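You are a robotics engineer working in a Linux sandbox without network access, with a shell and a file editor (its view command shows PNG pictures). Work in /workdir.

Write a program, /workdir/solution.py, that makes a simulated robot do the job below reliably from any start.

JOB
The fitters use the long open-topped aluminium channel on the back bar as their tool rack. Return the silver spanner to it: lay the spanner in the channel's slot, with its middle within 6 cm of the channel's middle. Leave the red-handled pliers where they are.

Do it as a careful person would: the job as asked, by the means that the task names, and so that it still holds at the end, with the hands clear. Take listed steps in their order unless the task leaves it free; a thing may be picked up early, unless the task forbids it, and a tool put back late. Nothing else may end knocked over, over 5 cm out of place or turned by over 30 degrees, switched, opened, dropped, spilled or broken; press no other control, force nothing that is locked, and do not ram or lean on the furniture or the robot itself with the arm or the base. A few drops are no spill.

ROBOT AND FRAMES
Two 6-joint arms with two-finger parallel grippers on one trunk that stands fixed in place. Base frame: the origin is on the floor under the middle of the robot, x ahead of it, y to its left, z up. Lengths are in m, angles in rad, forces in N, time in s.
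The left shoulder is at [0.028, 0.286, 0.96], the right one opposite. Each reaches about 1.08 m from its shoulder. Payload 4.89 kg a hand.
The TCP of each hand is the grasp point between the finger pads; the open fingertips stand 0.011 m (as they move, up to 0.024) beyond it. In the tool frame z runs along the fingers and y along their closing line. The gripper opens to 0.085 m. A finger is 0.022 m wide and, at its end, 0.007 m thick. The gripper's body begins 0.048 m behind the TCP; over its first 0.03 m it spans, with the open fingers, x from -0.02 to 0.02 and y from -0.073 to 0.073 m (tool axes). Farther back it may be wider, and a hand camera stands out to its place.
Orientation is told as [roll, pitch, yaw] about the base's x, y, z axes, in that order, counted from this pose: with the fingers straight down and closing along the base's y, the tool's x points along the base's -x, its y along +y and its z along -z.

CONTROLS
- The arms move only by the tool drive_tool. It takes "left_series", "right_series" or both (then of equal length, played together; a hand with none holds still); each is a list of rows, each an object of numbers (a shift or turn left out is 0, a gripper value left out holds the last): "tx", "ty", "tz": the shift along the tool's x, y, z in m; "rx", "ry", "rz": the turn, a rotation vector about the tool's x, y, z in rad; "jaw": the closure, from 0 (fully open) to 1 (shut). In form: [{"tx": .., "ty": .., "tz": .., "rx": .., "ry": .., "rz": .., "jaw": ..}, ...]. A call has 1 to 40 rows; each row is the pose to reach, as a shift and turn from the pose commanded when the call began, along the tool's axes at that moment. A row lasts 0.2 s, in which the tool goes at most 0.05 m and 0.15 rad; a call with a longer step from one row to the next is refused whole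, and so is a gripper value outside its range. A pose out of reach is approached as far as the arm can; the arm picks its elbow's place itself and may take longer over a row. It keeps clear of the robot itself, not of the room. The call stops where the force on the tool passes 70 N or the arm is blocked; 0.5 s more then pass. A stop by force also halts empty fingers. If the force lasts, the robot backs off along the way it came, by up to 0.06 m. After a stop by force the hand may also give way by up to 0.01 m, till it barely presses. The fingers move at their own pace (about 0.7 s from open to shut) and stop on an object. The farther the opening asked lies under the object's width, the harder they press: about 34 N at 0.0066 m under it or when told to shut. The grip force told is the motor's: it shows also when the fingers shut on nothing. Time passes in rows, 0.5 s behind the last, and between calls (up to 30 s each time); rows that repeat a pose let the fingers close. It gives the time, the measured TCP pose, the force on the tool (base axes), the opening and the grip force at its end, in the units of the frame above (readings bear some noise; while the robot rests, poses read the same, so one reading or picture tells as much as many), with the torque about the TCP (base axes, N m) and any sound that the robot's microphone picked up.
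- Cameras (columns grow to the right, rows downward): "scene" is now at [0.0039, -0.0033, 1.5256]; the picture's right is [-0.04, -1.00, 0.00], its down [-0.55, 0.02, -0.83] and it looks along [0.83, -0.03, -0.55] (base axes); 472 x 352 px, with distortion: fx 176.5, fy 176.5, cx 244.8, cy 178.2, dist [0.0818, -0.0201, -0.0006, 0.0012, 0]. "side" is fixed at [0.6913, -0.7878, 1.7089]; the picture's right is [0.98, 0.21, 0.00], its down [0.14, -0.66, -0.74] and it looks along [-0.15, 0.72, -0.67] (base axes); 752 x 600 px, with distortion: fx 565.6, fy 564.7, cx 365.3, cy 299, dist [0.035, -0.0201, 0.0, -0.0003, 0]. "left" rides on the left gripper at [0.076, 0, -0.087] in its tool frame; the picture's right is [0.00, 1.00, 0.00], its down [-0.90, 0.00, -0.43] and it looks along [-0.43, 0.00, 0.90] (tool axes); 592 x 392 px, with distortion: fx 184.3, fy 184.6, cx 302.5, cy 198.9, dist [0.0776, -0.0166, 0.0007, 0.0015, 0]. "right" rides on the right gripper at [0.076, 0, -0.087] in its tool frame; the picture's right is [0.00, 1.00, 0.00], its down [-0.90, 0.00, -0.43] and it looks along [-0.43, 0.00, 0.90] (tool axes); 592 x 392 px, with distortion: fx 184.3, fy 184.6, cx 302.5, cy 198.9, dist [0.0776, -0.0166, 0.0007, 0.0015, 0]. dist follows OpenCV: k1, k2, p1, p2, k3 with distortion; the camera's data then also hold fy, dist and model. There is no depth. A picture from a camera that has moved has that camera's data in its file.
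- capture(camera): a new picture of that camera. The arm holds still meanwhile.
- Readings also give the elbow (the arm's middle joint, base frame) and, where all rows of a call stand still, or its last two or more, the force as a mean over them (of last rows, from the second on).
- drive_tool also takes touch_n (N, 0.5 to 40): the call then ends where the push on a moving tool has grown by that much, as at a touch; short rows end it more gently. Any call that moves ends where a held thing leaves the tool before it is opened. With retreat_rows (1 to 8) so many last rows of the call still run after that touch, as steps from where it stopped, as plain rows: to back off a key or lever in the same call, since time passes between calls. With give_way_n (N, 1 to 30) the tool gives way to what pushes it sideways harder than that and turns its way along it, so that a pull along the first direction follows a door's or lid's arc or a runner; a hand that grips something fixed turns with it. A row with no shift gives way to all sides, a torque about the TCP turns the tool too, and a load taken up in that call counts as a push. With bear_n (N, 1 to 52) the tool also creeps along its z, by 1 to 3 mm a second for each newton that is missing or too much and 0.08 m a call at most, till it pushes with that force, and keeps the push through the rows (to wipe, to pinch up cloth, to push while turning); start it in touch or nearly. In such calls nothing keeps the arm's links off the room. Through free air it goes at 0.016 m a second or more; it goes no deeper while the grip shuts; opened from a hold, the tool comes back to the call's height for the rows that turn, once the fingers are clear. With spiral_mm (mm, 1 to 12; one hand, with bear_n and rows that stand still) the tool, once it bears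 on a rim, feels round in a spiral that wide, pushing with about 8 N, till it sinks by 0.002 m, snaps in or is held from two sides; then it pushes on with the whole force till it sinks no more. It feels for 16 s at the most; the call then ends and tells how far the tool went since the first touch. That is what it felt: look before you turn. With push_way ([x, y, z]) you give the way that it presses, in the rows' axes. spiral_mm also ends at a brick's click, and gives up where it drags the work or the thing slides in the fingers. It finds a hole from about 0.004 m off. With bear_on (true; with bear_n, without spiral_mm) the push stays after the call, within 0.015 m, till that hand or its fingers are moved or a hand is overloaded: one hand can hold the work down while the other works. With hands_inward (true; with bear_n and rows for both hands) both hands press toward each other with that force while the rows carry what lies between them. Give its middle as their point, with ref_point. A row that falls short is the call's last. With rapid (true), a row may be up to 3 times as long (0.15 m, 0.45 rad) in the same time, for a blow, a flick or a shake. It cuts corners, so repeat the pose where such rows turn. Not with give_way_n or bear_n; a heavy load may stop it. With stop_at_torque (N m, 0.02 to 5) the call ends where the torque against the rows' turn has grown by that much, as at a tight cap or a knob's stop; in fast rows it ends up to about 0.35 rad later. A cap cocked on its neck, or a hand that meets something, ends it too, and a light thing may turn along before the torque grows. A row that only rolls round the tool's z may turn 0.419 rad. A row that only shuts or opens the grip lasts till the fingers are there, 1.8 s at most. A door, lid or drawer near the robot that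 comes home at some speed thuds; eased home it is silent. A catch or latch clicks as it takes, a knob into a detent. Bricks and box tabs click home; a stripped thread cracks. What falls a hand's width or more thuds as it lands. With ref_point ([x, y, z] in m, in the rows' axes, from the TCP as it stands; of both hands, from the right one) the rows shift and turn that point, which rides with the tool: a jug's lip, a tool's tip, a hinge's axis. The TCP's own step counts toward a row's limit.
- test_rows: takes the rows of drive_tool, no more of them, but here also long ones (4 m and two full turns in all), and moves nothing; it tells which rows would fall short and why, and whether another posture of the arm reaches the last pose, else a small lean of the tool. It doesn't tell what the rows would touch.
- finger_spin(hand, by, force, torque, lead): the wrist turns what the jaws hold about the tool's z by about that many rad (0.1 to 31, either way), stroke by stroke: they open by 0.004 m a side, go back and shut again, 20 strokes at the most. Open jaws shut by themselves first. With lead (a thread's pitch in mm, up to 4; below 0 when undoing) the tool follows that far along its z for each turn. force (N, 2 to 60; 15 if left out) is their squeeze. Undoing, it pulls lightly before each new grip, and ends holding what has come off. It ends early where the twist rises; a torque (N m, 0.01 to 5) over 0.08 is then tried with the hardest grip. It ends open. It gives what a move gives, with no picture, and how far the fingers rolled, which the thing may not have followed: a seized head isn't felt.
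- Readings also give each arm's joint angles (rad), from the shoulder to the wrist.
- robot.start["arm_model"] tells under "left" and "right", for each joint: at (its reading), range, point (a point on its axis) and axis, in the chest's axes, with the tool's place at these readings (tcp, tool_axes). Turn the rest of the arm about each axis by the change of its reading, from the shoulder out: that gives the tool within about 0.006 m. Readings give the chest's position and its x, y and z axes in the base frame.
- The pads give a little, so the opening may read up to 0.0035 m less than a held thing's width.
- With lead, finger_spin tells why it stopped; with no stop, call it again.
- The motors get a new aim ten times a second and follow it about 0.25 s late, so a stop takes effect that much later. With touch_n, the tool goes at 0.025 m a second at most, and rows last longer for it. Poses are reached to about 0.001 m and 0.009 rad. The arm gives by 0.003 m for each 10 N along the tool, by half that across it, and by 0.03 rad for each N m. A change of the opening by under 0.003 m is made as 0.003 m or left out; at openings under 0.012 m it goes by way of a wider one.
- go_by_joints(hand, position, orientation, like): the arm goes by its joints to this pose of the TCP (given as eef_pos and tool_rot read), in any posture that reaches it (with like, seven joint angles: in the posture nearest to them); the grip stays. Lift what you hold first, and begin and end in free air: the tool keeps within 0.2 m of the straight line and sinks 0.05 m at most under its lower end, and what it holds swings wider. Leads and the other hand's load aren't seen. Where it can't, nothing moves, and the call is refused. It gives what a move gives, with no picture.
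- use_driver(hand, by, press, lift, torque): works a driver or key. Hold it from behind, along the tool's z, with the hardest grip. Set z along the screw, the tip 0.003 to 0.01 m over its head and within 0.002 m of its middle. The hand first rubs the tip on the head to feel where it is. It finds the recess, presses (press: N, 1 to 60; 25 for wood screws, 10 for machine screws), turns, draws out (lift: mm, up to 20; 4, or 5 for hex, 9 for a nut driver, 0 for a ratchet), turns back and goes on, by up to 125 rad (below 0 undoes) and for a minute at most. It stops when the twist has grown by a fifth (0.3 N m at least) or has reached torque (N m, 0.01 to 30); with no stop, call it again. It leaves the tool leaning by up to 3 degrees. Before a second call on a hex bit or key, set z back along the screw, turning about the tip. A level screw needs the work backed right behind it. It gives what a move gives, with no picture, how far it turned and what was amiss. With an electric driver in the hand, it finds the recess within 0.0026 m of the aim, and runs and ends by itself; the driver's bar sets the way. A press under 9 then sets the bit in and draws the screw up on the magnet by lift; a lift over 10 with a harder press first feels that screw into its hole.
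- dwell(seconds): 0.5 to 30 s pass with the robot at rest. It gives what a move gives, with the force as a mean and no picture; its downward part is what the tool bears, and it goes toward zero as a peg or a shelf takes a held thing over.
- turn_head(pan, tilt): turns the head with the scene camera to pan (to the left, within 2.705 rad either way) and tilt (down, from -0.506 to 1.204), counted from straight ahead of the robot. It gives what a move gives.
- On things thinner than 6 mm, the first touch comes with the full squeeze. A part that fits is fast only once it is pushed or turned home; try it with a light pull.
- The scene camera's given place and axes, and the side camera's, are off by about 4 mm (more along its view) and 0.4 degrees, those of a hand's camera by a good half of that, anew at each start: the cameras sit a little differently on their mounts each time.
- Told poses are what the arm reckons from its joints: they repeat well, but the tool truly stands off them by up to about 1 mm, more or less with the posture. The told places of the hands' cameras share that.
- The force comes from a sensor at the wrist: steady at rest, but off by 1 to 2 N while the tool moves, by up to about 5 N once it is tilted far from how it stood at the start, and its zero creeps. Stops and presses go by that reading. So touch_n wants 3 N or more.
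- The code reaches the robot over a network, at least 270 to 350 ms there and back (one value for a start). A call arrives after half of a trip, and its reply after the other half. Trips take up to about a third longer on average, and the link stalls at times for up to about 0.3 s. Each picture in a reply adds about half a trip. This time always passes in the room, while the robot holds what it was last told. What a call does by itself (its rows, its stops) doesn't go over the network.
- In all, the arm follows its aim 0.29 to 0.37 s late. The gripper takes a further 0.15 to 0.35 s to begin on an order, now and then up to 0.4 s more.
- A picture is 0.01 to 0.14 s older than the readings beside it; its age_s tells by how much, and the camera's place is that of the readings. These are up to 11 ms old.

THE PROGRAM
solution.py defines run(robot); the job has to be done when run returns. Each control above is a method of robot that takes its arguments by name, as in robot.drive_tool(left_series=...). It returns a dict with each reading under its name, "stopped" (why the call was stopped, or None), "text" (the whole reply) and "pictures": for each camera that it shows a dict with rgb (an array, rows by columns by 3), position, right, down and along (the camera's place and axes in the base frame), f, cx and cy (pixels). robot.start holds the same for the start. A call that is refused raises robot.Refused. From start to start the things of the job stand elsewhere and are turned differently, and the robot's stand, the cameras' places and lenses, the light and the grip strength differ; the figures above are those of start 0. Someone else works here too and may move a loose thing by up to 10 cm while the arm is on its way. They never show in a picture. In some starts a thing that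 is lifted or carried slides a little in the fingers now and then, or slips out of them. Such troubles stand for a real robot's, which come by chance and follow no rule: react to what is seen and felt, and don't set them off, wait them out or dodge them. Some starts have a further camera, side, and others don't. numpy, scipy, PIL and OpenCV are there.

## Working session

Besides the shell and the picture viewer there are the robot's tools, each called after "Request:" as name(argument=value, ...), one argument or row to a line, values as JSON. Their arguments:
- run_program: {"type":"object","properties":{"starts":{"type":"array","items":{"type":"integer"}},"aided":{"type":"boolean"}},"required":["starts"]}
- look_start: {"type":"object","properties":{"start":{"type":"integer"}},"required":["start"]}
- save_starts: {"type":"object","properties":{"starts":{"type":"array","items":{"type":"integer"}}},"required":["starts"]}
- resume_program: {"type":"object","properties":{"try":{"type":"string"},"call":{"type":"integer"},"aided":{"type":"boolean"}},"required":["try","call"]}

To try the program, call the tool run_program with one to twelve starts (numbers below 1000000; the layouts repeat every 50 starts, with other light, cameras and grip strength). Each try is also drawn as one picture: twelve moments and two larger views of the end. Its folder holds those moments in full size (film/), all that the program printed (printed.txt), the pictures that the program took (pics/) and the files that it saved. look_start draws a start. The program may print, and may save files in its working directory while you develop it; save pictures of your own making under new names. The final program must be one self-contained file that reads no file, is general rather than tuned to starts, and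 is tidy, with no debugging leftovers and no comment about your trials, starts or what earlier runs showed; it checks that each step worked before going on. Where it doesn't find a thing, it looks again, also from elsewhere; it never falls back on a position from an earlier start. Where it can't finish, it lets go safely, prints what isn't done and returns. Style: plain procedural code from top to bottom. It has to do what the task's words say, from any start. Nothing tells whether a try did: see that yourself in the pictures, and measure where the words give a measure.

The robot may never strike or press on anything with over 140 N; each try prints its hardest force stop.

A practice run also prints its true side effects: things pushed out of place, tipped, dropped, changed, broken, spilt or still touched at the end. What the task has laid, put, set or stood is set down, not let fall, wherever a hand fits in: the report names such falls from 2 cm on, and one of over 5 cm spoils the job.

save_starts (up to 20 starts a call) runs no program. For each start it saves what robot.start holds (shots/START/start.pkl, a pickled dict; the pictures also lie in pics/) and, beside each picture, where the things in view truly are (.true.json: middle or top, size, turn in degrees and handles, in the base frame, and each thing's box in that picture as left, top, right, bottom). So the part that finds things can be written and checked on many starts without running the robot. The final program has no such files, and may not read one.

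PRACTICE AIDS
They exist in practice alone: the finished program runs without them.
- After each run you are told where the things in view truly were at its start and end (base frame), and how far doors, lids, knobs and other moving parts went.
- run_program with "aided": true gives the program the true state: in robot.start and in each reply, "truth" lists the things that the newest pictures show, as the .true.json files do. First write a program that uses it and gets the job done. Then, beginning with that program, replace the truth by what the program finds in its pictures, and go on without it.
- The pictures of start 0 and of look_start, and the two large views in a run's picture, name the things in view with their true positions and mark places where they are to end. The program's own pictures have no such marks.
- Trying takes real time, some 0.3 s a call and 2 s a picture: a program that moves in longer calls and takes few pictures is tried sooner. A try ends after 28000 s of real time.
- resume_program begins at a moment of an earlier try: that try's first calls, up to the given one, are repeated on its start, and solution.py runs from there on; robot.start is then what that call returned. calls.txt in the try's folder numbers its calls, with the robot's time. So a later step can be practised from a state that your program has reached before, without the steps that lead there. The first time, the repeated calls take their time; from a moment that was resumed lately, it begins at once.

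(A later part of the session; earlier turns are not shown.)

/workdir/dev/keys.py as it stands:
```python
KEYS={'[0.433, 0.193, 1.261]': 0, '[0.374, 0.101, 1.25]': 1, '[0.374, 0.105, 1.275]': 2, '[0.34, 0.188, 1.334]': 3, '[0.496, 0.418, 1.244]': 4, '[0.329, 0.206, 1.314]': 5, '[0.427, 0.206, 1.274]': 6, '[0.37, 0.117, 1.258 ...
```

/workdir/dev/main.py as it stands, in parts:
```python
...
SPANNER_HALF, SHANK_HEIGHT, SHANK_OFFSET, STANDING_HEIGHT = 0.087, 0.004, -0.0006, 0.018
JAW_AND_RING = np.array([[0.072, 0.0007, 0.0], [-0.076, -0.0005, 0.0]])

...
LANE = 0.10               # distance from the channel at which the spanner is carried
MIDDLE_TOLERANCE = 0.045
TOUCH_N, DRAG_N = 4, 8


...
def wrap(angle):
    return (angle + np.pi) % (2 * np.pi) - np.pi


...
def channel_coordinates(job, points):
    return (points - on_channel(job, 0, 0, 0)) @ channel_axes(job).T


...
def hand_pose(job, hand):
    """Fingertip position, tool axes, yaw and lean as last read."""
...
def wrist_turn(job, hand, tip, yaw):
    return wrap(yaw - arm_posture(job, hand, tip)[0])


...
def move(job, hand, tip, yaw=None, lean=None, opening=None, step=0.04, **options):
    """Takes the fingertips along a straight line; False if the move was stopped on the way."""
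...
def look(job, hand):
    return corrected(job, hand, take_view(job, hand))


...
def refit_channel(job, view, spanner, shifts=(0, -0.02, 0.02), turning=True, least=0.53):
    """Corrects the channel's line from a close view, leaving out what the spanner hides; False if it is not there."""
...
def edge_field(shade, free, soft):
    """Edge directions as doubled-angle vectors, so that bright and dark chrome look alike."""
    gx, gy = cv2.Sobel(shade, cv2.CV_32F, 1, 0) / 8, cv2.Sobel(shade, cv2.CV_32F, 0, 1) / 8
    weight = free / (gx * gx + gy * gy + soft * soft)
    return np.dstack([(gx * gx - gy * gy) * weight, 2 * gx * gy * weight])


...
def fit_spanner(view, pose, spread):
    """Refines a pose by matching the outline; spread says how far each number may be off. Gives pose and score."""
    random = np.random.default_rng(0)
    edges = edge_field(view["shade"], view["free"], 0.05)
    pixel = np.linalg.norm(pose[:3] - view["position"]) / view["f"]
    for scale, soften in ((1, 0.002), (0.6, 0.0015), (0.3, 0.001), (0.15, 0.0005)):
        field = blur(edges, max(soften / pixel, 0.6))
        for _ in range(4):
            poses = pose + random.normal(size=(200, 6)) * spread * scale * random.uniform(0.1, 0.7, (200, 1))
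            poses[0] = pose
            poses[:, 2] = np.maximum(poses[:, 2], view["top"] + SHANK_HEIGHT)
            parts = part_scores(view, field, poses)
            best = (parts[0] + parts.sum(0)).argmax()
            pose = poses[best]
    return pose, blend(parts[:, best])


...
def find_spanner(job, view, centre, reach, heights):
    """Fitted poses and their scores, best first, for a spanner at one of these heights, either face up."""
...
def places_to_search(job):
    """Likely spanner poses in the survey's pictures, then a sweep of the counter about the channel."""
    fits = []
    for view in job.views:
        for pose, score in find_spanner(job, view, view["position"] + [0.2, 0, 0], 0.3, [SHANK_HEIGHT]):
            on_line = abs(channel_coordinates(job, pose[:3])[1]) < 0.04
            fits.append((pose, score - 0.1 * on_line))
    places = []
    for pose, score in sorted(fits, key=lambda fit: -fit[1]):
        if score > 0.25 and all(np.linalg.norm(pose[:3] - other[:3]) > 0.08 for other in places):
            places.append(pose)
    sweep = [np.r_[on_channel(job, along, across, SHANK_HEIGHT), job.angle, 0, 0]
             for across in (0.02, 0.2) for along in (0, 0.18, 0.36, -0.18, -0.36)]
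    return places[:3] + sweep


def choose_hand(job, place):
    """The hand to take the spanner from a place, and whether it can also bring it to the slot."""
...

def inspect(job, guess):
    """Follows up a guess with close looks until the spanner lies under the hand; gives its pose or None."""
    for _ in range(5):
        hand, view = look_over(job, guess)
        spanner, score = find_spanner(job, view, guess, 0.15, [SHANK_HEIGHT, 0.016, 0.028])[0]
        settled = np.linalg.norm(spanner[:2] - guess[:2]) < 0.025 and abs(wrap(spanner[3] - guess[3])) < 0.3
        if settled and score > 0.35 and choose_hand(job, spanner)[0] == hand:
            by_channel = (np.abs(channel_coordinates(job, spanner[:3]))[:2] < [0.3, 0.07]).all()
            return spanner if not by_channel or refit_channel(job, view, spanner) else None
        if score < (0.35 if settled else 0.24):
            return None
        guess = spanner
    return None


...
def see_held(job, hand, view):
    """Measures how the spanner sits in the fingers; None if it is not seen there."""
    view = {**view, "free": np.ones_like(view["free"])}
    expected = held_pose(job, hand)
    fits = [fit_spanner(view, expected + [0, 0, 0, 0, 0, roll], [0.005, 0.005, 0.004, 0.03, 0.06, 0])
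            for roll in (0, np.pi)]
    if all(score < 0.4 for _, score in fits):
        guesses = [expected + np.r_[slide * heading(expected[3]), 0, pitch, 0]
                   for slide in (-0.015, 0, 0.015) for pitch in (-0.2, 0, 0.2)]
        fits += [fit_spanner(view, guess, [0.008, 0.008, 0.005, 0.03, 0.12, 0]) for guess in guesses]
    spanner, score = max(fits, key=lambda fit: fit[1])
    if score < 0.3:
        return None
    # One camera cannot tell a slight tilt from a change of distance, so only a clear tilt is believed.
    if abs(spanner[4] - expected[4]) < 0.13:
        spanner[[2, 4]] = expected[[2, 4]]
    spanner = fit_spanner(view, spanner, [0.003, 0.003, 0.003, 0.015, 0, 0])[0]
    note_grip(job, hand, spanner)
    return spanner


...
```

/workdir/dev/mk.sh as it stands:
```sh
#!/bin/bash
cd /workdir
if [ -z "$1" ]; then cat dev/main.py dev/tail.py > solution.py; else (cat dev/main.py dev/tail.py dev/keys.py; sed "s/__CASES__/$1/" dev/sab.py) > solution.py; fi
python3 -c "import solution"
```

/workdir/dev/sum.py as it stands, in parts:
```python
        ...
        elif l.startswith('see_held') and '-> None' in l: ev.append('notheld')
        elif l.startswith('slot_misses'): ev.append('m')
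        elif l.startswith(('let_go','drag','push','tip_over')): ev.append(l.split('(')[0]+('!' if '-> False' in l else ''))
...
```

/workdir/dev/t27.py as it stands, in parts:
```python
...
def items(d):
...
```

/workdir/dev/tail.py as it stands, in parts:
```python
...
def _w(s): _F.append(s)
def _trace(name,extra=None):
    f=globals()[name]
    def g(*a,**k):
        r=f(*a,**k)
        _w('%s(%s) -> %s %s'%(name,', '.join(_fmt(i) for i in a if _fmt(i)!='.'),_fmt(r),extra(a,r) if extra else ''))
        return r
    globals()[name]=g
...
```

```bash
cd /workdir; cp dev/main.py dev/main_v4.py; python3 - <<'EOF'
p='dev/main.py'; s=open(p).read()
def rep(a,b):
    global s
    assert s.count(a)==1,a
    s=s.replace(a,b)
rep('''MIDDLE_TOLERANCE = 0.045
''','''MIDDLE_TOLERANCE = 0.045
FAINT_MATCH, CLEAR_MATCH = 0.27, 0.40
''')
rep('''JAW_AND_RING = ''','''RESTING_HEIGHTS = [SHANK_HEIGHT, 0.016, 0.028]        # flat, propped on a rim, across the rims
JAW_AND_RING = ''')
rep('''edge_field(view["shade"], view["free"], 0.05)''','''edge_field(view["shade"], view["free"], 0.03)''')
rep('''if score > 0.25 and all(''','''if score > FAINT_MATCH and all(''')
rep('''def inspect(job, guess):
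''','''def look_across(job, hand):
    """A view from a quarter turn round, where the chrome mirrors other light."""
    now = hand_pose(job, hand)
    move(job, hand, now.tip, now.yaw - np.copysign(np.pi / 2, wrist_turn(job, hand, now.tip, now.yaw)))
    return look(job, hand)


def inspect(job, guess):
''')
rep('''        spanner, score = find_spanner(job, view, guess, 0.15, [SHANK_HEIGHT, 0.016, 0.028])[0]
        settled = np.linalg.norm(spanner[:2] - guess[:2]) < 0.025 and abs(wrap(spanner[3] - guess[3])) < 0.3
        if settled and score > 0.35 and choose_hand(job, spanner)[0] == hand:
            by_channel = (np.abs(channel_coordinates(job, spanner[:3]))[:2] < [0.3, 0.07]).all()
            return spanner if not by_channel or refit_channel(job, view, spanner) else None
        if score < (0.35 if settled else 0.24):
            return None
        guess = spanner
''','''        spanner, score = find_spanner(job, view, guess, 0.15, RESTING_HEIGHTS)[0]
        settled = np.linalg.norm(spanner[:2] - guess[:2]) < 0.025 and abs(wrap(spanner[3] - guess[3])) < 0.3
        if settled and FAINT_MATCH < score < CLEAR_MATCH:
            spanner, score = find_spanner(job, look_across(job, hand), guess, 0.15, RESTING_HEIGHTS)[0]
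            settled = np.linalg.norm(spanner[:2] - guess[:2]) < 0.025
        if score < (CLEAR_MATCH if settled else FAINT_MATCH):
            return None
        if settled and choose_hand(job, spanner)[0] == hand:
            by_channel = (np.abs(channel_coordinates(job, spanner[:3]))[:2] < [0.3, 0.07]).all()
            return spanner if not by_channel or refit_channel(job, view, spanner) else None
        guess = spanner
''')
rep('''if all(score < 0.4 for _, score in fits):''','''if all(score < 0.45 for _, score in fits):''')
rep('''    if score < 0.3:
        return None
    # One camera''','''    if score < 0.32:
        return None
    # One camera''')
open(p,'w').write(s)
EOF
cat >> dev/tail.py <<'EOF'
_trace('look_across')
_fs=fit_spanner
def fit_spanner(view,pose,spread):
    r=_fs(view,pose,spread)
    if list(spread)[:4] in ([0.006,0.006,0.004,0.05],[0.005,0.005,0.004,0.03]): _w('fit %s %.3f'%('pick' if spread[0]==0.006 else 'held',r[1]))
    return r
EOF
sed -i "s/        elif l.startswith('slot_misses')/        elif l.startswith('look_across'): ev.append('ACROSS')\n&/" dev/sum.py; dev/mk.sh ""
```

```text
(no output)
```

Request:
run_program(
  starts=[1039,2039,3039,2033,3033,2032,2024,2037,2022,2026,2044,2047],
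  aided=true,
)

```text
start 1039: the program ran to its end; ended at 103 s after 45 calls; force stops 0; side effects: none; picture: runs/025_start1039/film.png
truly, at the start (base frame, m): spanner middle [0.546, 0.028, 1.034], turned 24.0 degrees; aluminium channel middle [0.725, -0.11, 1.042], turned 8.0 degrees; pliers middle [0.568, -0.299, 1.038], turned 90.0 degrees
truly, at the end (base frame, m): spanner middle [0.726, -0.112, 1.037], turned -81.0 degrees; aluminium channel middle [0.725, -0.11, 1.042], turned 8.0 degrees; pliers middle [0.568, -0.299, 1.038], turned 90.0 degrees; face mask middle [0.742, 0.413, 1.031], its own corners [[0.661, 0.352, 1.031], [0.833, 0.376, 1.031], [0.824, 0.47, 1.031], [0.652, 0.445, 1.032]], 100% lying open
Done: the spanner lies in the slot, 0.2 cm from the channel's middle.
pics 19 picks 2 slips 0 cpu 32

start 2039: the program ran to its end; ended at 88 s after 39 calls; force stops 0; side effects: none; picture: runs/025_start2039/film.png
truly, at the start (base frame, m): spanner middle [0.546, 0.028, 1.034], turned 24.0 degrees; aluminium channel middle [0.725, -0.11, 1.042], turned 8.0 degrees; pliers middle [0.568, -0.299, 1.038], turned 90.0 degrees
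truly, at the end (base frame, m): spanner middle [0.724, -0.109, 1.037], turned 99.0 degrees; aluminium channel middle [0.725, -0.11, 1.042], turned 8.0 degrees; pliers middle [0.568, -0.299, 1.038], turned 90.0 degrees; face mask middle [0.742, 0.413, 1.031], its own corners [[0.661, 0.352, 1.031], [0.833, 0.376, 1.031], [0.824, 0.47, 1.031], [0.652, 0.445, 1.032]], 100% lying open
Done: the spanner lies in the slot, 0.2 cm from the channel's middle.
pics 16 picks 1 slips 0 cpu 27

start 3039: the program ran to its end; ended at 116 s after 50 calls; force stops 0; side effects: none; picture: runs/025_start3039/film.png
truly, at the start (base frame, m): spanner middle [0.546, 0.028, 1.034], turned 24.0 degrees; aluminium channel middle [0.725, -0.11, 1.042], turned 8.0 degrees; pliers middle [0.568, -0.299, 1.038], turned 90.0 degrees
truly, at the end (base frame, m): spanner middle [0.724, -0.109, 1.037], turned 99.0 degrees; aluminium channel middle [0.725, -0.11, 1.042], turned 8.0 degrees; pliers middle [0.568, -0.299, 1.038], turned 90.0 degrees; face mask middle [0.742, 0.413, 1.031], its own corners [[0.661, 0.352, 1.031], [0.833, 0.376, 1.031], [0.824, 0.47, 1.031], [0.652, 0.445, 1.032]], 100% lying open
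The spanner slipped out of the fingers; looking for it again.
Done: the spanner lies in the slot, 0.3 cm from the channel's middle.
pics 19 picks 2 slips 1 cpu 32

start 2033: the program ran to its end; ended at 87 s after 37 calls; force stops 0; side effects: none; picture: runs/025_start2033/film.png
truly, at the start (base frame, m): spanner middle [0.464, 0.33, 1.034], turned -19.0 degrees; aluminium channel middle [0.675, -0.06, 1.042], turned 8.0 degrees; pliers middle [0.518, -0.249, 1.038], turned 90.0 degrees; face mask middle [0.692, 0.463, 1.031], its own corners [[0.611, 0.402, 1.031], [0.783, 0.426, 1.031], [0.774, 0.52, 1.031], [0.602, 0.495, 1.032]], 100% lying open
truly, at the end (base frame, m): spanner middle [0.675, -0.055, 1.037], turned -82.0 degrees; aluminium channel middle [0.675, -0.06, 1.042], turned 8.0 degrees; pliers middle [0.518, -0.249, 1.038], turned 90.0 degrees; face mask middle [0.692, 0.463, 1.031], its own corners [[0.611, 0.402, 1.031], [0.783, 0.426, 1.031], [0.774, 0.52, 1.031], [0.602, 0.495, 1.032]], 100% lying open
Done: the spanner lies in the slot, 0.2 cm from the channel's middle.
pics 15 picks 1 slips 0 cpu 26

start 3033: the program ran to its end; ended at 88 s after 37 calls; force stops 0; side effects: none; picture: runs/025_start3033/film.png
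truly, at the start (base frame, m): spanner middle [0.464, 0.33, 1.034], turned -19.0 degrees; aluminium channel middle [0.675, -0.06, 1.042], turned 8.0 degrees; pliers middle [0.518, -0.249, 1.038], turned 90.0 degrees; face mask middle [0.692, 0.463, 1.031], its own corners [[0.611, 0.402, 1.031], [0.783, 0.426, 1.031], [0.774, 0.52, 1.031], [0.602, 0.495, 1.032]], 100% lying open
truly, at the end (base frame, m): spanner middle [0.676, -0.06, 1.037], turned -82.0 degrees; aluminium channel middle [0.675, -0.06, 1.042], turned 8.0 degrees; pliers middle [0.518, -0.249, 1.038], turned 90.0 degrees; face mask middle [0.692, 0.463, 1.031], its own corners [[0.611, 0.402, 1.031], [0.783, 0.426, 1.031], [0.774, 0.52, 1.031], [0.602, 0.495, 1.032]], 100% lying open
Done: the spanner lies in the slot, 0.1 cm from the channel's middle.
pics 15 picks 1 slips 0 cpu 28

start 2032: the program ran to its end; ended at 90 s after 37 calls; force stops 0; side effects: none; picture: runs/025_start2032/film.png
truly, at the start (base frame, m): spanner middle [0.664, 0.159, 1.034], turned 36.0 degrees; aluminium channel middle [0.875, -0.21, 1.042], turned 8.0 degrees; pliers middle [0.718, -0.399, 1.038], turned 90.0 degrees
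truly, at the end (base frame, m): spanner middle [0.877, -0.206, 1.037], turned -83.0 degrees; aluminium channel middle [0.875, -0.21, 1.042], turned 8.0 degrees; pliers middle [0.718, -0.399, 1.038], turned 90.0 degrees
Done: the spanner lies in the slot, 0.7 cm from the channel's middle.
pics 15 picks 1 slips 0 cpu 30

start 2024: the program ran to its end; ended at 138 s after 60 calls; force stops 0; side effects: none; picture: runs/025_start2024/film.png
truly, at the start (base frame, m): spanner middle [0.687, 0.191, 1.034], turned 17.0 degrees; aluminium channel middle [0.875, -0.21, 1.042], turned 8.0 degrees; pliers middle [0.718, -0.399, 1.038], turned 90.0 degrees
truly, at the end (base frame, m): spanner middle [0.876, -0.208, 1.037], turned -82.0 degrees; aluminium channel middle [0.875, -0.21, 1.042], turned 8.0 degrees; pliers middle [0.718, -0.399, 1.038], turned 90.0 degrees
The spanner slipped out of the fingers; looking for it again.
Done: the spanner lies in the slot, 0.6 cm from the channel's middle.
pics 23 picks 3 slips 1 cpu 38

start 2037: the program ran to its end; ended at 103 s after 47 calls; force stops 0; side effects: none; picture: runs/025_start2037/film.png
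truly, at the start (base frame, m): spanner middle [0.491, 0.042, 1.034], turned -43.0 degrees; aluminium channel middle [0.675, -0.01, 1.042], turned 8.0 degrees; pliers middle [0.518, -0.199, 1.038], turned 90.0 degrees
truly, at the end (base frame, m): spanner middle [0.675, -0.008, 1.037], turned -81.0 degrees; aluminium channel middle [0.675, -0.01, 1.042], turned 8.0 degrees; pliers middle [0.518, -0.199, 1.038], turned 90.0 degrees
The spanner slipped out of the fingers; looking for it again.
Done: the spanner lies in the slot, 0.2 cm from the channel's middle.
pics 19 picks 2 slips 1 cpu 29

start 2022: the program ran to its end; ended at 142 s after 64 calls; force stops 0; side effects: none; picture: runs/025_start2022/film.png
truly, at the start (base frame, m): spanner middle [0.487, 0.25, 1.034], turned -21.0 degrees; aluminium channel middle [0.675, -0.11, 1.042], turned 8.0 degrees; pliers middle [0.518, -0.299, 1.038], turned 90.0 degrees
truly, at the end (base frame, m): spanner middle [0.677, -0.107, 1.037], turned -83.0 degrees; aluminium channel middle [0.675, -0.11, 1.042], turned 8.0 degrees; pliers middle [0.518, -0.299, 1.038], turned 90.0 degrees; face mask middle [0.692, 0.413, 1.031], its own corners [[0.611, 0.352, 1.031], [0.783, 0.376, 1.031], [0.774, 0.47, 1.031], [0.602, 0.445, 1.032]], 100% lying open
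The spanner slipped out of the fingers; looking for it again.
The spanner slipped out of the fingers; looking for it again.
Done: the spanner lies in the slot, 0.5 cm from the channel's middle.
pics 23 picks 3 slips 2 cpu 35

start 2026: the program ran to its end; ended at 113 s after 55 calls; force stops 0; side effects: none; picture: runs/025_start2026/film.png
truly, at the start (base frame, m): spanner middle [0.47, 0.011, 1.034], turned 48.0 degrees; aluminium channel middle [0.675, -0.06, 1.042], turned 8.0 degrees; pliers middle [0.518, -0.249, 1.038], turned 90.0 degrees; face mask middle [0.692, 0.463, 1.031], its own corners [[0.611, 0.402, 1.031], [0.783, 0.426, 1.031], [0.774, 0.52, 1.031], [0.602, 0.495, 1.032]], 100% lying open
truly, at the end (base frame, m): spanner middle [0.675, -0.058, 1.037], turned 98.0 degrees; aluminium channel middle [0.675, -0.06, 1.042], turned 8.0 degrees; pliers middle [0.518, -0.249, 1.038], turned 90.0 degrees; face mask middle [0.692, 0.463, 1.031], its own corners [[0.611, 0.402, 1.031], [0.783, 0.426, 1.031], [0.774, 0.52, 1.031], [0.602, 0.495, 1.032]], 100% lying open
The spanner slipped out of the fingers; looking for it again.
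Done: the spanner lies in the slot, 0.1 cm from the channel's middle.
pics 22 picks 2 slips 1 cpu 33

start 2044: the program ran to its end; ended at 84 s after 40 calls; force stops 0; side effects: none; picture: runs/025_start2044/film.png
truly, at the start (base frame, m): spanner middle [0.461, -0.002, 1.034], turned -68.0 degrees; aluminium channel middle [0.675, -0.06, 1.042], turned 8.0 degrees; pliers middle [0.518, -0.249, 1.038], turned 90.0 degrees
truly, at the end (base frame, m): spanner middle [0.674, -0.059, 1.037], turned -81.0 degrees; aluminium channel middle [0.674, -0.06, 1.042], turned 8.0 degrees; pliers middle [0.518, -0.249, 1.038], turned 90.0 degrees; face mask middle [0.692, 0.463, 1.031], its own corners [[0.611, 0.402, 1.031], [0.783, 0.426, 1.031], [0.774, 0.52, 1.031], [0.602, 0.495, 1.032]], 100% lying open
Done: the spanner lies in the slot, 0.3 cm from the channel's middle.
pics 17 picks 1 slips 0 cpu 27

start 2047: the program ran to its end; ended at 78 s after 38 calls; force stops 0; side effects: none; picture: runs/025_start2047/film.png
truly, at the start (base frame, m): spanner middle [0.477, 0.149, 1.034], turned -168.0 degrees; aluminium channel middle [0.675, -0.11, 1.042], turned 8.0 degrees; pliers middle [0.518, -0.299, 1.038], turned 90.0 degrees; face mask middle [0.692, 0.413, 1.031], its own corners [[0.611, 0.352, 1.031], [0.783, 0.376, 1.031], [0.774, 0.47, 1.031], [0.602, 0.445, 1.032]], 100% lying open
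truly, at the end (base frame, m): spanner middle [0.675, -0.107, 1.037], turned 99.0 degrees; aluminium channel middle [0.675, -0.11, 1.042], turned 8.0 degrees; pliers middle [0.518, -0.299, 1.038], turned 90.0 degrees; face mask middle [0.692, 0.413, 1.031], its own corners [[0.611, 0.352, 1.031], [0.783, 0.376, 1.031], [0.774, 0.47, 1.031], [0.602, 0.445, 1.032]], 100% lying open
Done: the spanner lies in the slot, 0.4 cm from the channel's middle.
pics 16 picks 1 slips 0 cpu 24
```

```bash
cd /workdir; python3 dev/sum.py 025; grep -E '^(PIC|find_sp|inspect|look_ac|fit |pick_up|slot_m)' runs/025_start1039/trace.txt | cut -c1-190 | sed -n 9,50p; for k in pick; do grep -h "^fit $k" runs/025_*/trace.txt | cut -d' ' -f3 | sort -n | head -12 | tr '\n' ' '; done; echo; grep -h '^slot_misses' runs/025_*/trace.txt | cut -d'>' -f2 | tr '\n' ' '
```

```text
025_start1039 S ACROSS nopick pick m m m release S
025_start2022 S SLIP nopick pick SLIP pick m m m release S
025_start2024 S nopick pick SLIP pick m m release S
025_start2026 S pick SLIP pick m m m m m release S
025_start2032 S pick m m release S
025_start2033 S pick m m release S
025_start2037 S SLIP nopick pick m m m release S
025_start2039 S pick m m m release S
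025_start2044 S pick m m m m release S
025_start2047 S pick m m m release S
025_start3033 S pick m m release S
025_start3039 S pick SLIP pick m m release S
PIC 4 right TRUE [0.546, 0.028, 1.034] 24.0 tilt 1
find_spanner([0.5447 0.024  1.0348 0.4311 0.     0.    ], 0.1500, (0.0040, 0.0160, 0.0280)) -> (([0.5462 0.0275 1.0338 0.4183 0.0386 0.    ], 0.3598), ([0.5462 0.0276 1.0338 0.4184 0.0409 0.
PIC 5 right TRUE [0.546, 0.028, 1.034] 24.0 tilt 1
look_across(right) -> . 
find_spanner([0.5447 0.024  1.0348 0.4311 0.     0.    ], 0.1500, (0.0040, 0.0160, 0.0280)) -> (([ 0.5422  0.0261  1.0341  0.3649 -0.1278  0.    ], 0.6390), ([ 0.5433  0.0266  1.0337  0.3811
inspect([0.5447 0.024  1.0348 0.4311 0.     0.    ]) -> [ 0.5422  0.0261  1.0341  0.3649 -0.1278  0.    ] 
PIC 6 right TRUE [0.546, 0.028, 1.034] 24.0 tilt 1
fit pick 0.212
pick_up(right, [ 0.5422  0.0261  1.0341  0.3649 -0.1278  0.    ], 0.0000, 0.0290) -> False 
PIC 7 right TRUE [0.546, 0.028, 1.034] 24.0 tilt 1
find_spanner([ 0.5422  0.0261  1.0341  0.3649 -0.1278  0.    ], 0.1500, (0.0040, 0.0160, 0.0280)) -> (([0.5446 0.0271 1.0337 0.4155 0.1816 0.    ], 0.4181), ([0.5457 0.0283 1.0337 0.4305 0.0
inspect([ 0.5422  0.0261  1.0341  0.3649 -0.1278  0.    ]) -> [0.5446 0.0271 1.0337 0.4155 0.1816 0.    ] 
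PIC 8 right TRUE [0.546, 0.028, 1.034] 24.0 tilt 1
fit pick 0.427
PIC 9 right TRUE [0.546, 0.028, 1.034] 24.0 tilt 1
fit pick 0.478
pick_up(right, [0.5446 0.0271 1.0337 0.4155 0.1816 0.    ], 0.0000, 0.0290) -> True 
PIC 10 right TRUE [0.626, -0.127, 1.068] -81.0 tilt 1
fit held 0.478
fit held 0.433
PIC 11 right TRUE [0.724, -0.111, 1.069] -81.0 tilt 1
fit held 0.491
fit held 0.413
slot_misses(right) -> [0.001  0.0027] 
PIC 12 right TRUE [0.726, -0.112, 1.069] -81.0 tilt 1
fit held 0.512
fit held 0.419
slot_misses(right) -> [0.0002 0.0005] 
PIC 13 right TRUE [0.726, -0.111, 1.052] -81.0 tilt 1
fit held 0.510
fit held 0.448
slot_misses(right) -> [0.0014 0.0016] 
PIC 14 right TRUE [0.726, -0.112, 1.037] -81.0 tilt 1
find_spanner([ 0.7261 -0.1125  1.0604 -1.4211 -0.002  -0.003 ], 0.1500, (0.0040, 0.0160, 0.0280)) -> (([ 0.7255 -0.1119  1.0363  4.8509  0.0304  0.    ], 0.5775), ([ 0.7255 -0.112   1.0369  
inspect([ 0.7261 -0.1125  1.0604 -1.4211 -0.002  -0.003 ]) -> [ 0.7255 -0.1119  1.0363  4.8509  0.0304  0.    ] 
PIC 15 right TRUE [0.726, -0.112, 1.037] -81.0 tilt 1
PIC 16 left TRUE [0.726, -0.112, 1.037] -81.0 tilt 1
PIC 17 right TRUE [0.726, -0.112, 1.037] -81.0 tilt 1
PIC 18 left TRUE [0.726, -0.112, 1.037] -81.0 tilt 1
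0.083 0.212 0.382 0.418 0.427 0.442 0.469 0.478 0.490 0.512 0.530 0.530 
 [0.001  0.0027]   [0.0002 0.0005]   [0.0014 0.0016]   [0.0006 0.0026]   [0.0001 0.0017]   [0.0014 0.0015]   [0.     0.0012]   [0.     0.0012]   [0.0004 0.0028]   [0.0013 0.0033]   [0.0004 0.0033]   [0.0004 0.0017]   [0.0012 0.0004]   [0.0006 0.0005]   [0.0004 0.0026]   [0.0001 0.0009]   [0.0003 0.0002]   [0.0013 0.0021]   [0.     0.0001]   [0.0018 0.0006]   [0.0004 0.0021]   [0.    0.001]   [0.0003 0.0011]   [0.0018 0.0001]   [0.0018 0.0004]   [0.0006 0.001 ]   [0.0006 0.0013]   [0.0019 0.0007]   [0.0004 0.002 ]   [0.0006 0.0005]   [0.0004 0.0011]   [0.0006 0.0003]   [0.0007 0.001 ]   [0.0004 0.0008]  
```

```bash
cd /workdir; cp dev/main.py dev/main_v5.py; python3 - <<'EOF'
p='dev/main.py'; s=open(p).read()
a='''            poses[:, 2] = np.maximum(poses[:, 2], view["top"] + SHANK_HEIGHT)
'''
b='''            # Neither end can lie under the counter.
            poses[:, 2] = np.maximum(poses[:, 2], view["top"] + SHANK_HEIGHT + JAW_AND_RING[0, 0] * np.abs(poses[:, 4]))
'''
assert s.count(a)==1; s=s.replace(a,b); open(p,'w').write(s); print(max(map(len,s.splitlines())))
EOF
cat > dev/t29.py <<'EOF'
import sys,glob,pickle; sys.path.insert(0,'/workdir/dev')
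import numpy as np, cv2, main, main_v5
from t27 import items
from multiprocessing import Pool
def one(d):
    out=[]
    for name,kind,job,v,t in items(d):
        a=v['along']; under=v['position']+0.076*np.r_[a[:2]/np.linalg.norm(a[:2]),0]
        if kind!='look' or np.linalg.norm(under[:2]-t[:2])>0.1: continue
        out.append((name,t,[M.find_spanner(job,v,under,0.15,M.RESTING_HEIGHTS)[0] for M in (main_v5,main)]))
    return out
if __name__=='__main__':
    ds=['x1039','x33']+sorted(glob.glob('runs/025_start*')+glob.glob('runs/023_start*')+glob.glob('runs/016_start*'))
    with Pool(2) as p: R=sum(p.map(one,ds,1),[])
    pickle.dump(R,open('dev/clamp.pkl','wb'))
    np.set_printoptions(precision=3,suppress=True,linewidth=200)
    for k in (0,1):
        P=np.array([r[2][k][0] for r in R]); T=np.array([r[1] for r in R]); S=np.array([r[2][k][1] for r in R]); q=[50,90,97,100]
        print(len(R),'score',np.percentile(S,[0,3,10,50]),'xy',np.percentile(np.linalg.norm((P-T)[:,:2],axis=1),q),'dz',np.percentile(abs(P-T)[:,2],q),'yaw',np.percentile(abs(main.wrap(P[:,3]-T[:,3])),q),'pitch',np.percentile(abs(P[:,4]),q))
    for r in sorted(R,key=lambda r:r[2][1][1]-r[2][0][1])[:5]: print(r[0],r[1][:4],*[(f[0],round(float(f[1]),2)) for f in r[2]])
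EOF
time python3 dev/t29.py
```

```text
120
108 score [0.36  0.373 0.439 0.611] xy [0.001 0.003 0.004 0.006] dz [0.002 0.004 0.005 0.009] yaw [0.011 0.024 0.031 0.064] pitch [0.021 0.05  0.084 0.182]
108 score [0.344 0.371 0.422 0.611] xy [0.001 0.003 0.004 0.006] dz [0.002 0.004 0.006 0.009] yaw [0.009 0.022 0.028 0.064] pitch [0.015 0.039 0.052 0.098]
023_start174.7 [0.687 0.191 1.034 0.297] (array([ 0.686,  0.191,  1.034,  0.3  , -0.04 ,  0.   ]), 0.68) (array([ 0.688,  0.191,  1.041,  0.299, -0.098,  0.   ]), 0.62)
023_start132.4 [0.664 0.159 1.034 0.628] (array([0.664, 0.159, 1.033, 0.634, 0.03 , 0.   ]), 0.44) (array([ 0.665,  0.159,  1.033,  0.617, -0.01 ,  0.   ]), 0.4)
025_start3039.14 [ 0.724 -0.109  1.037  1.728] (array([ 0.725, -0.111,  1.035,  1.699,  0.047,  0.   ]), 0.64) (array([ 0.724, -0.11 ,  1.04 ,  1.73 , -0.005,  0.   ]), 0.6)
025_start1039.7 [0.546 0.028 1.034 0.419] (array([0.545, 0.027, 1.034, 0.415, 0.182, 0.   ]), 0.42) (array([ 0.546,  0.027,  1.035,  0.417, -0.014,  0.   ]), 0.38)
023_start132.7 [0.695 0.076 1.034 0.733] (array([0.695, 0.077, 1.033, 0.74 , 0.031, 0.   ]), 0.47) (array([0.694, 0.076, 1.035, 0.738, 0.041, 0.   ]), 0.44)
real	4m14.095s
user	7m52.477s
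sys	0m12.235s
```

```bash
cd /workdir; cat dev/mks.sh; cat dev/stress.py; cat dev/sab.py; cat dev/keys.py | head -30; cat dev/resume.py | head -30
```

```text
#!/bin/bash
cd /workdir
(cat dev/main.py dev/tail.py; sed "s/__N__/$1/; s/__LO__/$2/; s/__HI__/$3/; s/__SEED__/$4/" dev/stress.py) > solution.py
python3 -c "import solution"

# ---- development: drops the spanner by the wall several times first
DROPS=__N__
_lay=lay_in_slot; _n=[0]
def lay_in_slot(job,hand):
    if _n[0]>=DROPS: return _lay(job,hand)
    import zlib
    rng=np.random.default_rng(zlib.crc32(str((job.robot.start['left_eef_pos'],_n[0],__SEED__)).encode()))
    if not carry(job,hand,on_channel(job,0,LANE,0),0.025): return
    view=look(job,hand); sp=see_held(job,hand,view)
    if sp is None: return
    refit_channel(job,view,sp)
    _n[0]+=1
    across=rng.uniform(__LO__,__HI__)
    if not carry(job,hand,on_channel(job,0,across+0.03,0),0.02): return
    now=hand_pose(job,hand); d=-channel_axes(job)[1]@now.axes
    rows=[dict(tx=float(d[0]*s),ty=float(d[1]*s),tz=float(d[2]*s),jaw=closure(0.03)) for s in (0.01,0.02,0.03,0.035,0.035,0.035)]
    drive(job,hand,rows)
    job.last_seen=held_pose(job,hand)
    _w('SABOTAGED %.3f'%across)

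# ---- development: puts the spanner in an awkward place first
CASES=__CASES__
_lay=lay_in_slot; _done=[]
def lay_in_slot(job,hand):
    if _done: return _lay(job,hand)
    _done.append(1)
    key=tuple(np.round(job.robot.start['left_eef_pos'],3))
    import zlib
    idx=KEYS.get(str([float(k) for k in key]),zlib.crc32(str(key).encode()))
    along,across,dyaw,height=CASES[idx%len(CASES)]
    print('CASE',along,across,dyaw,height)
    if not carry(job,hand,on_channel(job,0,LANE,0),0.025): return
    view=look(job,hand); sp=see_held(job,hand,view); refit_channel(job,view,sp)
    job.angle+=0
    goal=on_channel(job,along,across,0); a=job.angle
    job.angle+=dyaw
    ok=carry(job,hand,goal,0.02)
    job.angle=a
    if not ok: return
    if height is not None: lower(job,hand,height)
    set_opening(job,hand,0.019 if height is not None else 0.03)
    _w('SABOTAGED')
    rise(job,hand,CARRY_HEIGHT)
KEYS={'[0.433, 0.193, 1.261]': 0, '[0.374, 0.101, 1.25]': 1, '[0.374, 0.105, 1.275]': 2, '[0.34, 0.188, 1.334]': 3, '[0.496, 0.418, 1.244]': 4, '[0.329, 0.206, 1.314]': 5, '[0.427, 0.206, 1.274]': 6, '[0.37, 0.117, 1.258]': 7, '[0.34, 0.187, 1.297]': 8, '[0.448, 0.157, 1.243]': 9, '[0.383, 0.063, 1.209]': 10, '[0.368, 0.3, 1.339]': 11, '[0.349, 0.169, 1.317]': 12, '[0.363, 0.136, 1.264]': 13, '[0.454, 0.329, 1.263]': 14, '[0.477, 0.294, 1.263]': 15, '[0.345, 0.177, 1.332]': 16, '[0.359, 0.147, 1.313]': 17, '[0.38, 0.077, 1.294]': 18, '[0.37, 0.117, 1.286]': 19}

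# ---- development: resumes with the spanner last seen over the slot
_AM={'left': {'at': [-0.11135, -0.21014, 0.0, 1.44356, 1.23325, 1.5708, -0.11153], 'range': [[-2.96706, 2.96706], [-1.65806, 1.95477], [0.0, 0.0], [0.03491, 2.86234], [-1.15192, 4.76475], [-2.96706, 2.96706], [-3.05433, 3.05433]], 'point': [[0.06, 0.42, 0.0], [0.0753, 0.2829, 0.0], [0.0753, 0.2829, 0.0], [-0.0273, 0.4032, 0.4156], [0.3403, 0.4443, 0.5454], [0.3544, 0.3181, 0.5454], [0.4538, 0.3292, 0.4454]], 'axis': [[0.0, 0.0, -1.0], [-0.1112, 0.9938, 0.0], [0.0, 0.0, 0.0], [-0.1112, 0.9938, 0.0], [0.1112, -0.9938, 0.0], [0.9938, 0.1112, -0.0001], [0.0001, 0.0, 1.0]], 'slides': [False, False, False, False, False, False, False], 'tcp': [0.4537, 0.3292, 0.3034], 'tool_axes': [[-1.0, 0.0001, 0.0001], [0.0001, 1.0, 0.0], [-0.0001, 0.0, -1.0]]}, 'right': {'at': [0.47246, -0.07854, 0.0, 1.1952, 1.11736, 1.5708, 0.47246], 'range': [[-2.96706, 2.96706], [-1.65806, 1.95477], [0.0, 0.0], [0.03491, 2.86234], [-1.15192, 4.76475], [-2.96706, 2.96706], [-3.05433, 3.05433]], 'point': [[0.06, -0.42, 0.0], [-0.0028, -0.2971, 0.0], [-0.0028, -0.2971, 0.0], [0.0271, -0.4289, 0.4237], [0.3408, -0.2686, 0.5956], [0.283, -0.1556, 0.5956], [0.3721, -0.11, 0.4957]], 'axis': [[0.0, 0.0, 1.0], [-0.455, 0.8905, 0.0], [0.0, 0.0, 0.0], [-0.455, 0.8905, 0.0], [0.455, -0.8905, 0.0], [-0.8905, -0.455, -0.0006], [0.0006, 0.0003, -1.0]], 'slides': [False, False, False, False, False, False, False], 'tcp': [0.3722, -0.11, 0.3537], 'tool_axes': [[-1.0, 0.0001, -0.0006], [0.0001, 1.0, 0.0003], [0.0006, 0.0003, -1.0]]}}
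_loc=locate_spanner; _first=[]
def locate_spanner(job):
    if not _first:
        _first.append(1); job.last_seen=np.r_[on_channel(job,0,0,0.036),job.angle,0,0]
    return _loc(job)
_run2=run
def run(robot):
    robot.start.setdefault('arm_model',_AM)
    _run2(robot)
```

```bash
cd /workdir; dev/mks.sh 4 0.002 0.034 7
```

```text
(no output)
```

Request:
run_program(
  starts=[1039,2105,2112,2124,2133,2141],
  aided=true,
)

```text
start 1039: the program ran to its end; ended at 263 s after 126 calls; force stops 0; side effects: none; picture: runs/026_start1039/film.png
truly, at the start (base frame, m): spanner middle [0.546, 0.028, 1.034], turned 24.0 degrees; aluminium channel middle [0.725, -0.11, 1.042], turned 8.0 degrees; pliers middle [0.568, -0.299, 1.038], turned 90.0 degrees
truly, at the end (base frame, m): spanner middle [0.726, -0.11, 1.037], turned -81.0 degrees; aluminium channel middle [0.725, -0.11, 1.042], turned 8.0 degrees; pliers middle [0.568, -0.299, 1.038], turned 90.0 degrees; face mask middle [0.742, 0.413, 1.031], its own corners [[0.661, 0.352, 1.031], [0.833, 0.376, 1.031], [0.824, 0.47, 1.031], [0.652, 0.445, 1.032]], 100% lying open
The spanner slipped out of the fingers; looking for it again.
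Done: the spanner lies in the slot, 0.1 cm from the channel's middle.
pics 47 picks 7 slips 1 cpu 64

start 2105: the program ran to its end; ended at 270 s after 125 calls; force stops 0; side effects: none; picture: runs/026_start2105/film.png
truly, at the start (base frame, m): spanner middle [0.496, 0.273, 1.034], turned -173.0 degrees; aluminium channel middle [0.675, -0.06, 1.042], turned 8.0 degrees; pliers middle [0.518, -0.249, 1.038], turned 90.0 degrees
truly, at the end (base frame, m): spanner middle [0.674, -0.056, 1.037], turned 99.0 degrees; aluminium channel middle [0.675, -0.06, 1.042], turned 8.0 degrees; pliers middle [0.518, -0.249, 1.038], turned 90.0 degrees; face mask middle [0.692, 0.463, 1.031], its own corners [[0.611, 0.402, 1.031], [0.783, 0.426, 1.031], [0.774, 0.52, 1.031], [0.602, 0.495, 1.032]], 100% lying open
Done: the spanner lies in the slot, 0.1 cm from the channel's middle.
pics 42 picks 5 slips 0 cpu 59

start 2112: the program ran to its end; ended at 281 s after 143 calls; force stops 0; side effects: none; picture: runs/026_start2112/film.png
truly, at the start (base frame, m): spanner middle [0.533, 0.138, 1.034], turned 111.0 degrees; aluminium channel middle [0.725, -0.16, 1.042], turned 8.0 degrees; pliers middle [0.568, -0.349, 1.038], turned 90.0 degrees
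truly, at the end (base frame, m): spanner middle [0.726, -0.155, 1.037], turned 99.0 degrees; aluminium channel middle [0.726, -0.16, 1.042], turned 8.0 degrees; pliers middle [0.568, -0.349, 1.038], turned 90.0 degrees; face mask middle [0.742, 0.363, 1.031], its own corners [[0.661, 0.302, 1.031], [0.833, 0.326, 1.031], [0.824, 0.42, 1.031], [0.652, 0.395, 1.032]], 100% lying open
The spanner slipped out of the fingers; looking for it again.
The spanner slipped out of the fingers; looking for it again.
Done: the spanner lies in the slot, 0.3 cm from the channel's middle.
pics 51 picks 7 slips 2 cpu 64

start 2124: the program ran to its end; ended at 350 s after 165 calls; force stops 0; side effects: none; picture: runs/026_start2124/film.png
truly, at the start (base frame, m): spanner middle [0.687, 0.191, 1.034], turned 17.0 degrees; aluminium channel middle [0.875, -0.21, 1.042], turned 8.0 degrees
truly, at the end (base frame, m): spanner middle [0.876, -0.204, 1.037], turned 100.0 degrees; aluminium channel middle [0.874, -0.21, 1.042], turned 8.0 degrees; pliers middle [0.718, -0.399, 1.038], turned 90.0 degrees
The spanner slipped out of the fingers; looking for it again.
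The spanner slipped out of the fingers; looking for it again.
Done: the spanner lies in the slot, 0.8 cm from the channel's middle.
pics 58 picks 9 slips 2 cpu 73

start 2133: the program ran to its end; ended at 367 s after 166 calls; force stops 0; side effects: none; picture: runs/026_start2133/film.png
truly, at the start (base frame, m): spanner middle [0.464, 0.33, 1.034], turned -19.0 degrees; aluminium channel middle [0.675, -0.06, 1.042], turned 8.0 degrees; pliers middle [0.518, -0.249, 1.038], turned 90.0 degrees; face mask middle [0.692, 0.463, 1.031], its own corners [[0.611, 0.402, 1.031], [0.783, 0.426, 1.031], [0.774, 0.52, 1.031], [0.602, 0.495, 1.032]], 100% lying open
truly, at the end (base frame, m): spanner middle [0.675, -0.06, 1.037], turned -82.0 degrees; aluminium channel middle [0.676, -0.06, 1.042], turned 8.0 degrees; pliers middle [0.518, -0.249, 1.038], turned 90.0 degrees; face mask middle [0.692, 0.463, 1.031], its own corners [[0.611, 0.402, 1.031], [0.783, 0.426, 1.031], [0.774, 0.52, 1.031], [0.602, 0.495, 1.032]], 100% lying open
The spanner slipped out of the fingers; looking for it again.
Done: the spanner lies in the slot, 0.1 cm from the channel's middle.
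pics 53 picks 6 slips 1 cpu 67

start 2141: the program ran to its end; ended at 378 s after 174 calls; force stops 0; side effects: none; picture: runs/026_start2141/film.png
truly, at the start (base frame, m): spanner middle [0.596, 0.178, 1.034], turned -128.0 degrees; aluminium channel middle [0.825, -0.16, 1.042], turned 8.0 degrees; face mask middle [0.842, 0.363, 1.031], its own corners [[0.761, 0.302, 1.031], [0.933, 0.326, 1.031], [0.924, 0.42, 1.031], [0.752, 0.395, 1.032]], 100% lying open
truly, at the end (base frame, m): spanner middle [0.826, -0.161, 1.037], turned -81.0 degrees; aluminium channel middle [0.825, -0.16, 1.042], turned 8.0 degrees; pliers middle [0.668, -0.349, 1.038], turned 90.0 degrees
The spanner slipped out of the fingers; looking for it again.
The spanner slipped out of the fingers; looking for it again.
Done: the spanner lies in the slot, 0.3 cm from the channel's middle.
pics 58 picks 7 slips 2 cpu 78
```

```bash
cd /workdir; sed -i "s/        elif l.startswith('slot_misses')/        elif l.startswith('SABOTAGED'): ev.append('|drop|')\n&/" dev/sum.py; python3 dev/sum.py 026; for d in runs/026_start*; do echo $d; grep -A6 SABOTAGED $d/trace.txt | grep -E '^(PIC|find_sp)' | sed -E 's/find_spanner.*-> \(\(//; s/\), \(\[.*//' | paste - - | cut -c1-150; done
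```

```text
026_start1039 S ACROSS SLIP nopick ACROSS pick |drop| pick |drop| pick |drop| S nopick pick |drop| pick m m m release S
026_start2105 S pick |drop| pick |drop| lost drag_sideways tip_over pick |drop| ACROSS drag_sideways S pick |drop| pick m m release S
026_start2112 S pick |drop| drag_sideways pick |drop| SLIP nopick S pick |drop| SLIP nopick pick |drop| pick m m m release S S
026_start2124 S nopick ACROSS pick let_go SLIP nopick pick |drop| S SLIP nopick pick |drop| pick |drop| pick |drop| S pick m m release S
026_start2133 S pick |drop| drag_sideways pick |drop| lost drag_sideways tip_over pick |drop| S drag_sideways pick |drop| drag_sideways SLIP nopick S pick m m m release S
026_start2141 S pick SLIP SLIP nopick pick |drop| drag_sideways S pick |drop| lost drag_sideways tip_over drag_sideways pick |drop| pick |drop| S drag_sideways pick m m release S
runs/026_start1039
PIC 13 right TRUE [0.681, -0.114, 1.034] -78.0 tilt 1	[ 0.6812 -0.1144  1.0348  4.9119  0.0078  0.    ], 0.6854
PIC 17 right TRUE [0.675, -0.115, 1.034] -82.0 tilt 1	[ 0.6755 -0.1161  1.0349  4.8423  0.0069  0.    ], 0.6332
PIC 18 right TRUE [0.675, -0.115, 1.034] -82.0 tilt 1	[ 0.6753 -0.1157  1.035   4.8344  0.0087  0.    ], 0.6876
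PIC 22 right TRUE [0.67, -0.119, 1.034] -81.0 tilt 1	PIC 23 left TRUE [0.67, -0.119, 1.034] -81.0 tilt 1
PIC 34 right TRUE [0.667, -0.118, 1.034] -77.0 tilt 1	[ 0.6675 -0.1182  1.0344  4.9267  0.0052  0.    ], 0.6059
PIC 35 right TRUE [0.667, -0.118, 1.034] -77.0 tilt 1	[ 0.6664 -0.1183  1.0344  4.9265  0.0059  0.    ], 0.6761
runs/026_start2105
PIC 8 left TRUE [0.623, -0.066, 1.034] 99.0 tilt 1	[ 0.6241 -0.065   1.039   1.7059 -0.0285  0.    ], 0.6655
PIC 9 left TRUE [0.623, -0.066, 1.034] 99.0 tilt 1	[ 0.6234 -0.0657  1.0391  1.7238 -0.0295  0.    ], 0.6928
PIC 13 left TRUE [0.632, -0.065, 1.042] 104.0 tilt 90	[ 0.6342 -0.0724  1.0356  1.7424  0.0001  0.    ], 0.2140
PIC 14 left TRUE [0.632, -0.065, 1.042] 104.0 tilt 90	PIC 19 left TRUE [0.645, -0.063, 1.042] 98.0 tilt 57
[ 0.6473 -0.0674  1.0375  1.7198  0.0058  0.    ], 0.3305	PIC 20 left TRUE [0.645, -0.063, 1.042] 98.0 tilt 57
PIC 30 right TRUE [0.616, -0.065, 1.034] 99.0 tilt 1	[ 0.6155 -0.0659  1.0392  1.6925 -0.0491  0.    ], 0.6483
PIC 31 right TRUE [0.616, -0.065, 1.034] 99.0 tilt 1	[ 0.6144 -0.0668  1.0369  1.7125 -0.022   0.    ], 0.7334
runs/026_start2112
PIC 8 right TRUE [0.689, -0.157, 1.034] 101.0 tilt 1	[ 0.6879 -0.159   1.0365  1.7521 -0.0148  0.    ], 0.6269
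PIC 9 right TRUE [0.689, -0.157, 1.034] 101.0 tilt 1	[ 0.6874 -0.1591  1.0358  1.7601 -0.0035  0.    ], 0.6894
PIC 15 right TRUE [0.68, -0.163, 1.034] 96.0 tilt 1	[ 0.6796 -0.1645  1.0379  1.6725 -0.0407  0.    ], 0.6605
PIC 26 right TRUE [0.67, -0.165, 1.034] 91.0 tilt 179	[ 0.6687 -0.1664  1.0384  1.6065  0.047   3.1416], 0.6643
PIC 27 right TRUE [0.67, -0.165, 1.034] 91.0 tilt 179	[ 0.6678 -0.1658  1.0389  1.6035  0.0539  3.1416], 0.6955
PIC 34 right TRUE [0.669, -0.162, 1.034] 92.0 tilt 1	[ 0.6684 -0.1638  1.0378  1.5934 -0.0354  0.    ], 0.6603
PIC 35 right TRUE [0.669, -0.162, 1.034] 92.0 tilt 1	[ 0.6667 -0.1633  1.036   1.6114 -0.0014  0.    ], 0.6987
runs/026_start2124
PIC 21 right TRUE [0.826, -0.209, 1.034] 88.0 tilt 179	PIC 22 left TRUE [0.826, -0.209, 1.034] 88.0 tilt 179
PIC 33 right TRUE [0.83, -0.214, 1.034] 95.0 tilt 1	[ 0.8298 -0.2154  1.0363  1.6485 -0.011   0.    ], 0.6572
PIC 37 right TRUE [0.817, -0.214, 1.034] 99.0 tilt 1	[ 0.8173 -0.2151  1.0368  1.7111 -0.0184  0.    ], 0.6247
PIC 38 right TRUE [0.817, -0.214, 1.034] 99.0 tilt 1	[ 0.8167 -0.2152  1.0353  1.718   0.0005  0.    ], 0.6837
PIC 42 right TRUE [0.827, -0.213, 1.034] 98.0 tilt 1	PIC 43 left TRUE [0.827, -0.213, 1.034] 98.0 tilt 1
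runs/026_start2133
PIC 8 left TRUE [0.638, -0.062, 1.034] -81.0 tilt 1	[ 0.6382 -0.0623  1.0358  4.8666  0.01    0.    ], 0.6670
PIC 9 left TRUE [0.638, -0.062, 1.034] -81.0 tilt 1	[ 0.6378 -0.0616  1.0354  4.8603  0.0206  0.    ], 0.7095
PIC 15 left TRUE [0.645, -0.061, 1.042] -81.0 tilt 57	[ 0.6563 -0.0732  1.0576  1.8657 -0.0844  0.    ], 0.2115
PIC 16 left TRUE [0.645, -0.061, 1.042] -81.0 tilt 57	PIC 22 left TRUE [0.634, -0.064, 1.034] -85.0 tilt 179
PIC 23 right TRUE [0.634, -0.064, 1.034] -85.0 tilt 179	PIC 32 right TRUE [0.635, -0.062, 1.034] -88.0 tilt 179
[ 0.636  -0.0612  1.038   4.7434  0.0465  3.1416], 0.5583	
runs/026_start2141
PIC 15 right TRUE [0.782, -0.167, 1.034] -84.0 tilt 179	[ 0.7822 -0.1683  1.0375  4.8237  0.0498  3.1416], 0.6135
PIC 16 right TRUE [0.782, -0.167, 1.034] -84.0 tilt 179	[ 0.7821 -0.1674  1.0398  4.8249  0.017   3.1416], 0.6563
PIC 26 right TRUE [0.795, -0.166, 1.042] -81.0 tilt 120	[ 0.8102 -0.167   1.0359  1.5518 -0.0236  3.1416], 0.2107
PIC 27 right TRUE [0.795, -0.166, 1.042] -81.0 tilt 120	PIC 35 right TRUE [0.759, -0.167, 1.034] -96.0 tilt 179
[ 0.7596 -0.1681  1.0382  4.5987  0.0374  3.1416], 0.6356	PIC 36 right TRUE [0.759, -0.167, 1.034] -96.0 tilt 179
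[ 0.7577 -0.1684  1.0407  4.6068  0.0194  3.1416], 0.6738	PIC 40 right TRUE [0.784, -0.169, 1.034] -82.0 tilt 1
PIC 41 left TRUE [0.784, -0.169, 1.034] -82.0 tilt 1	
```

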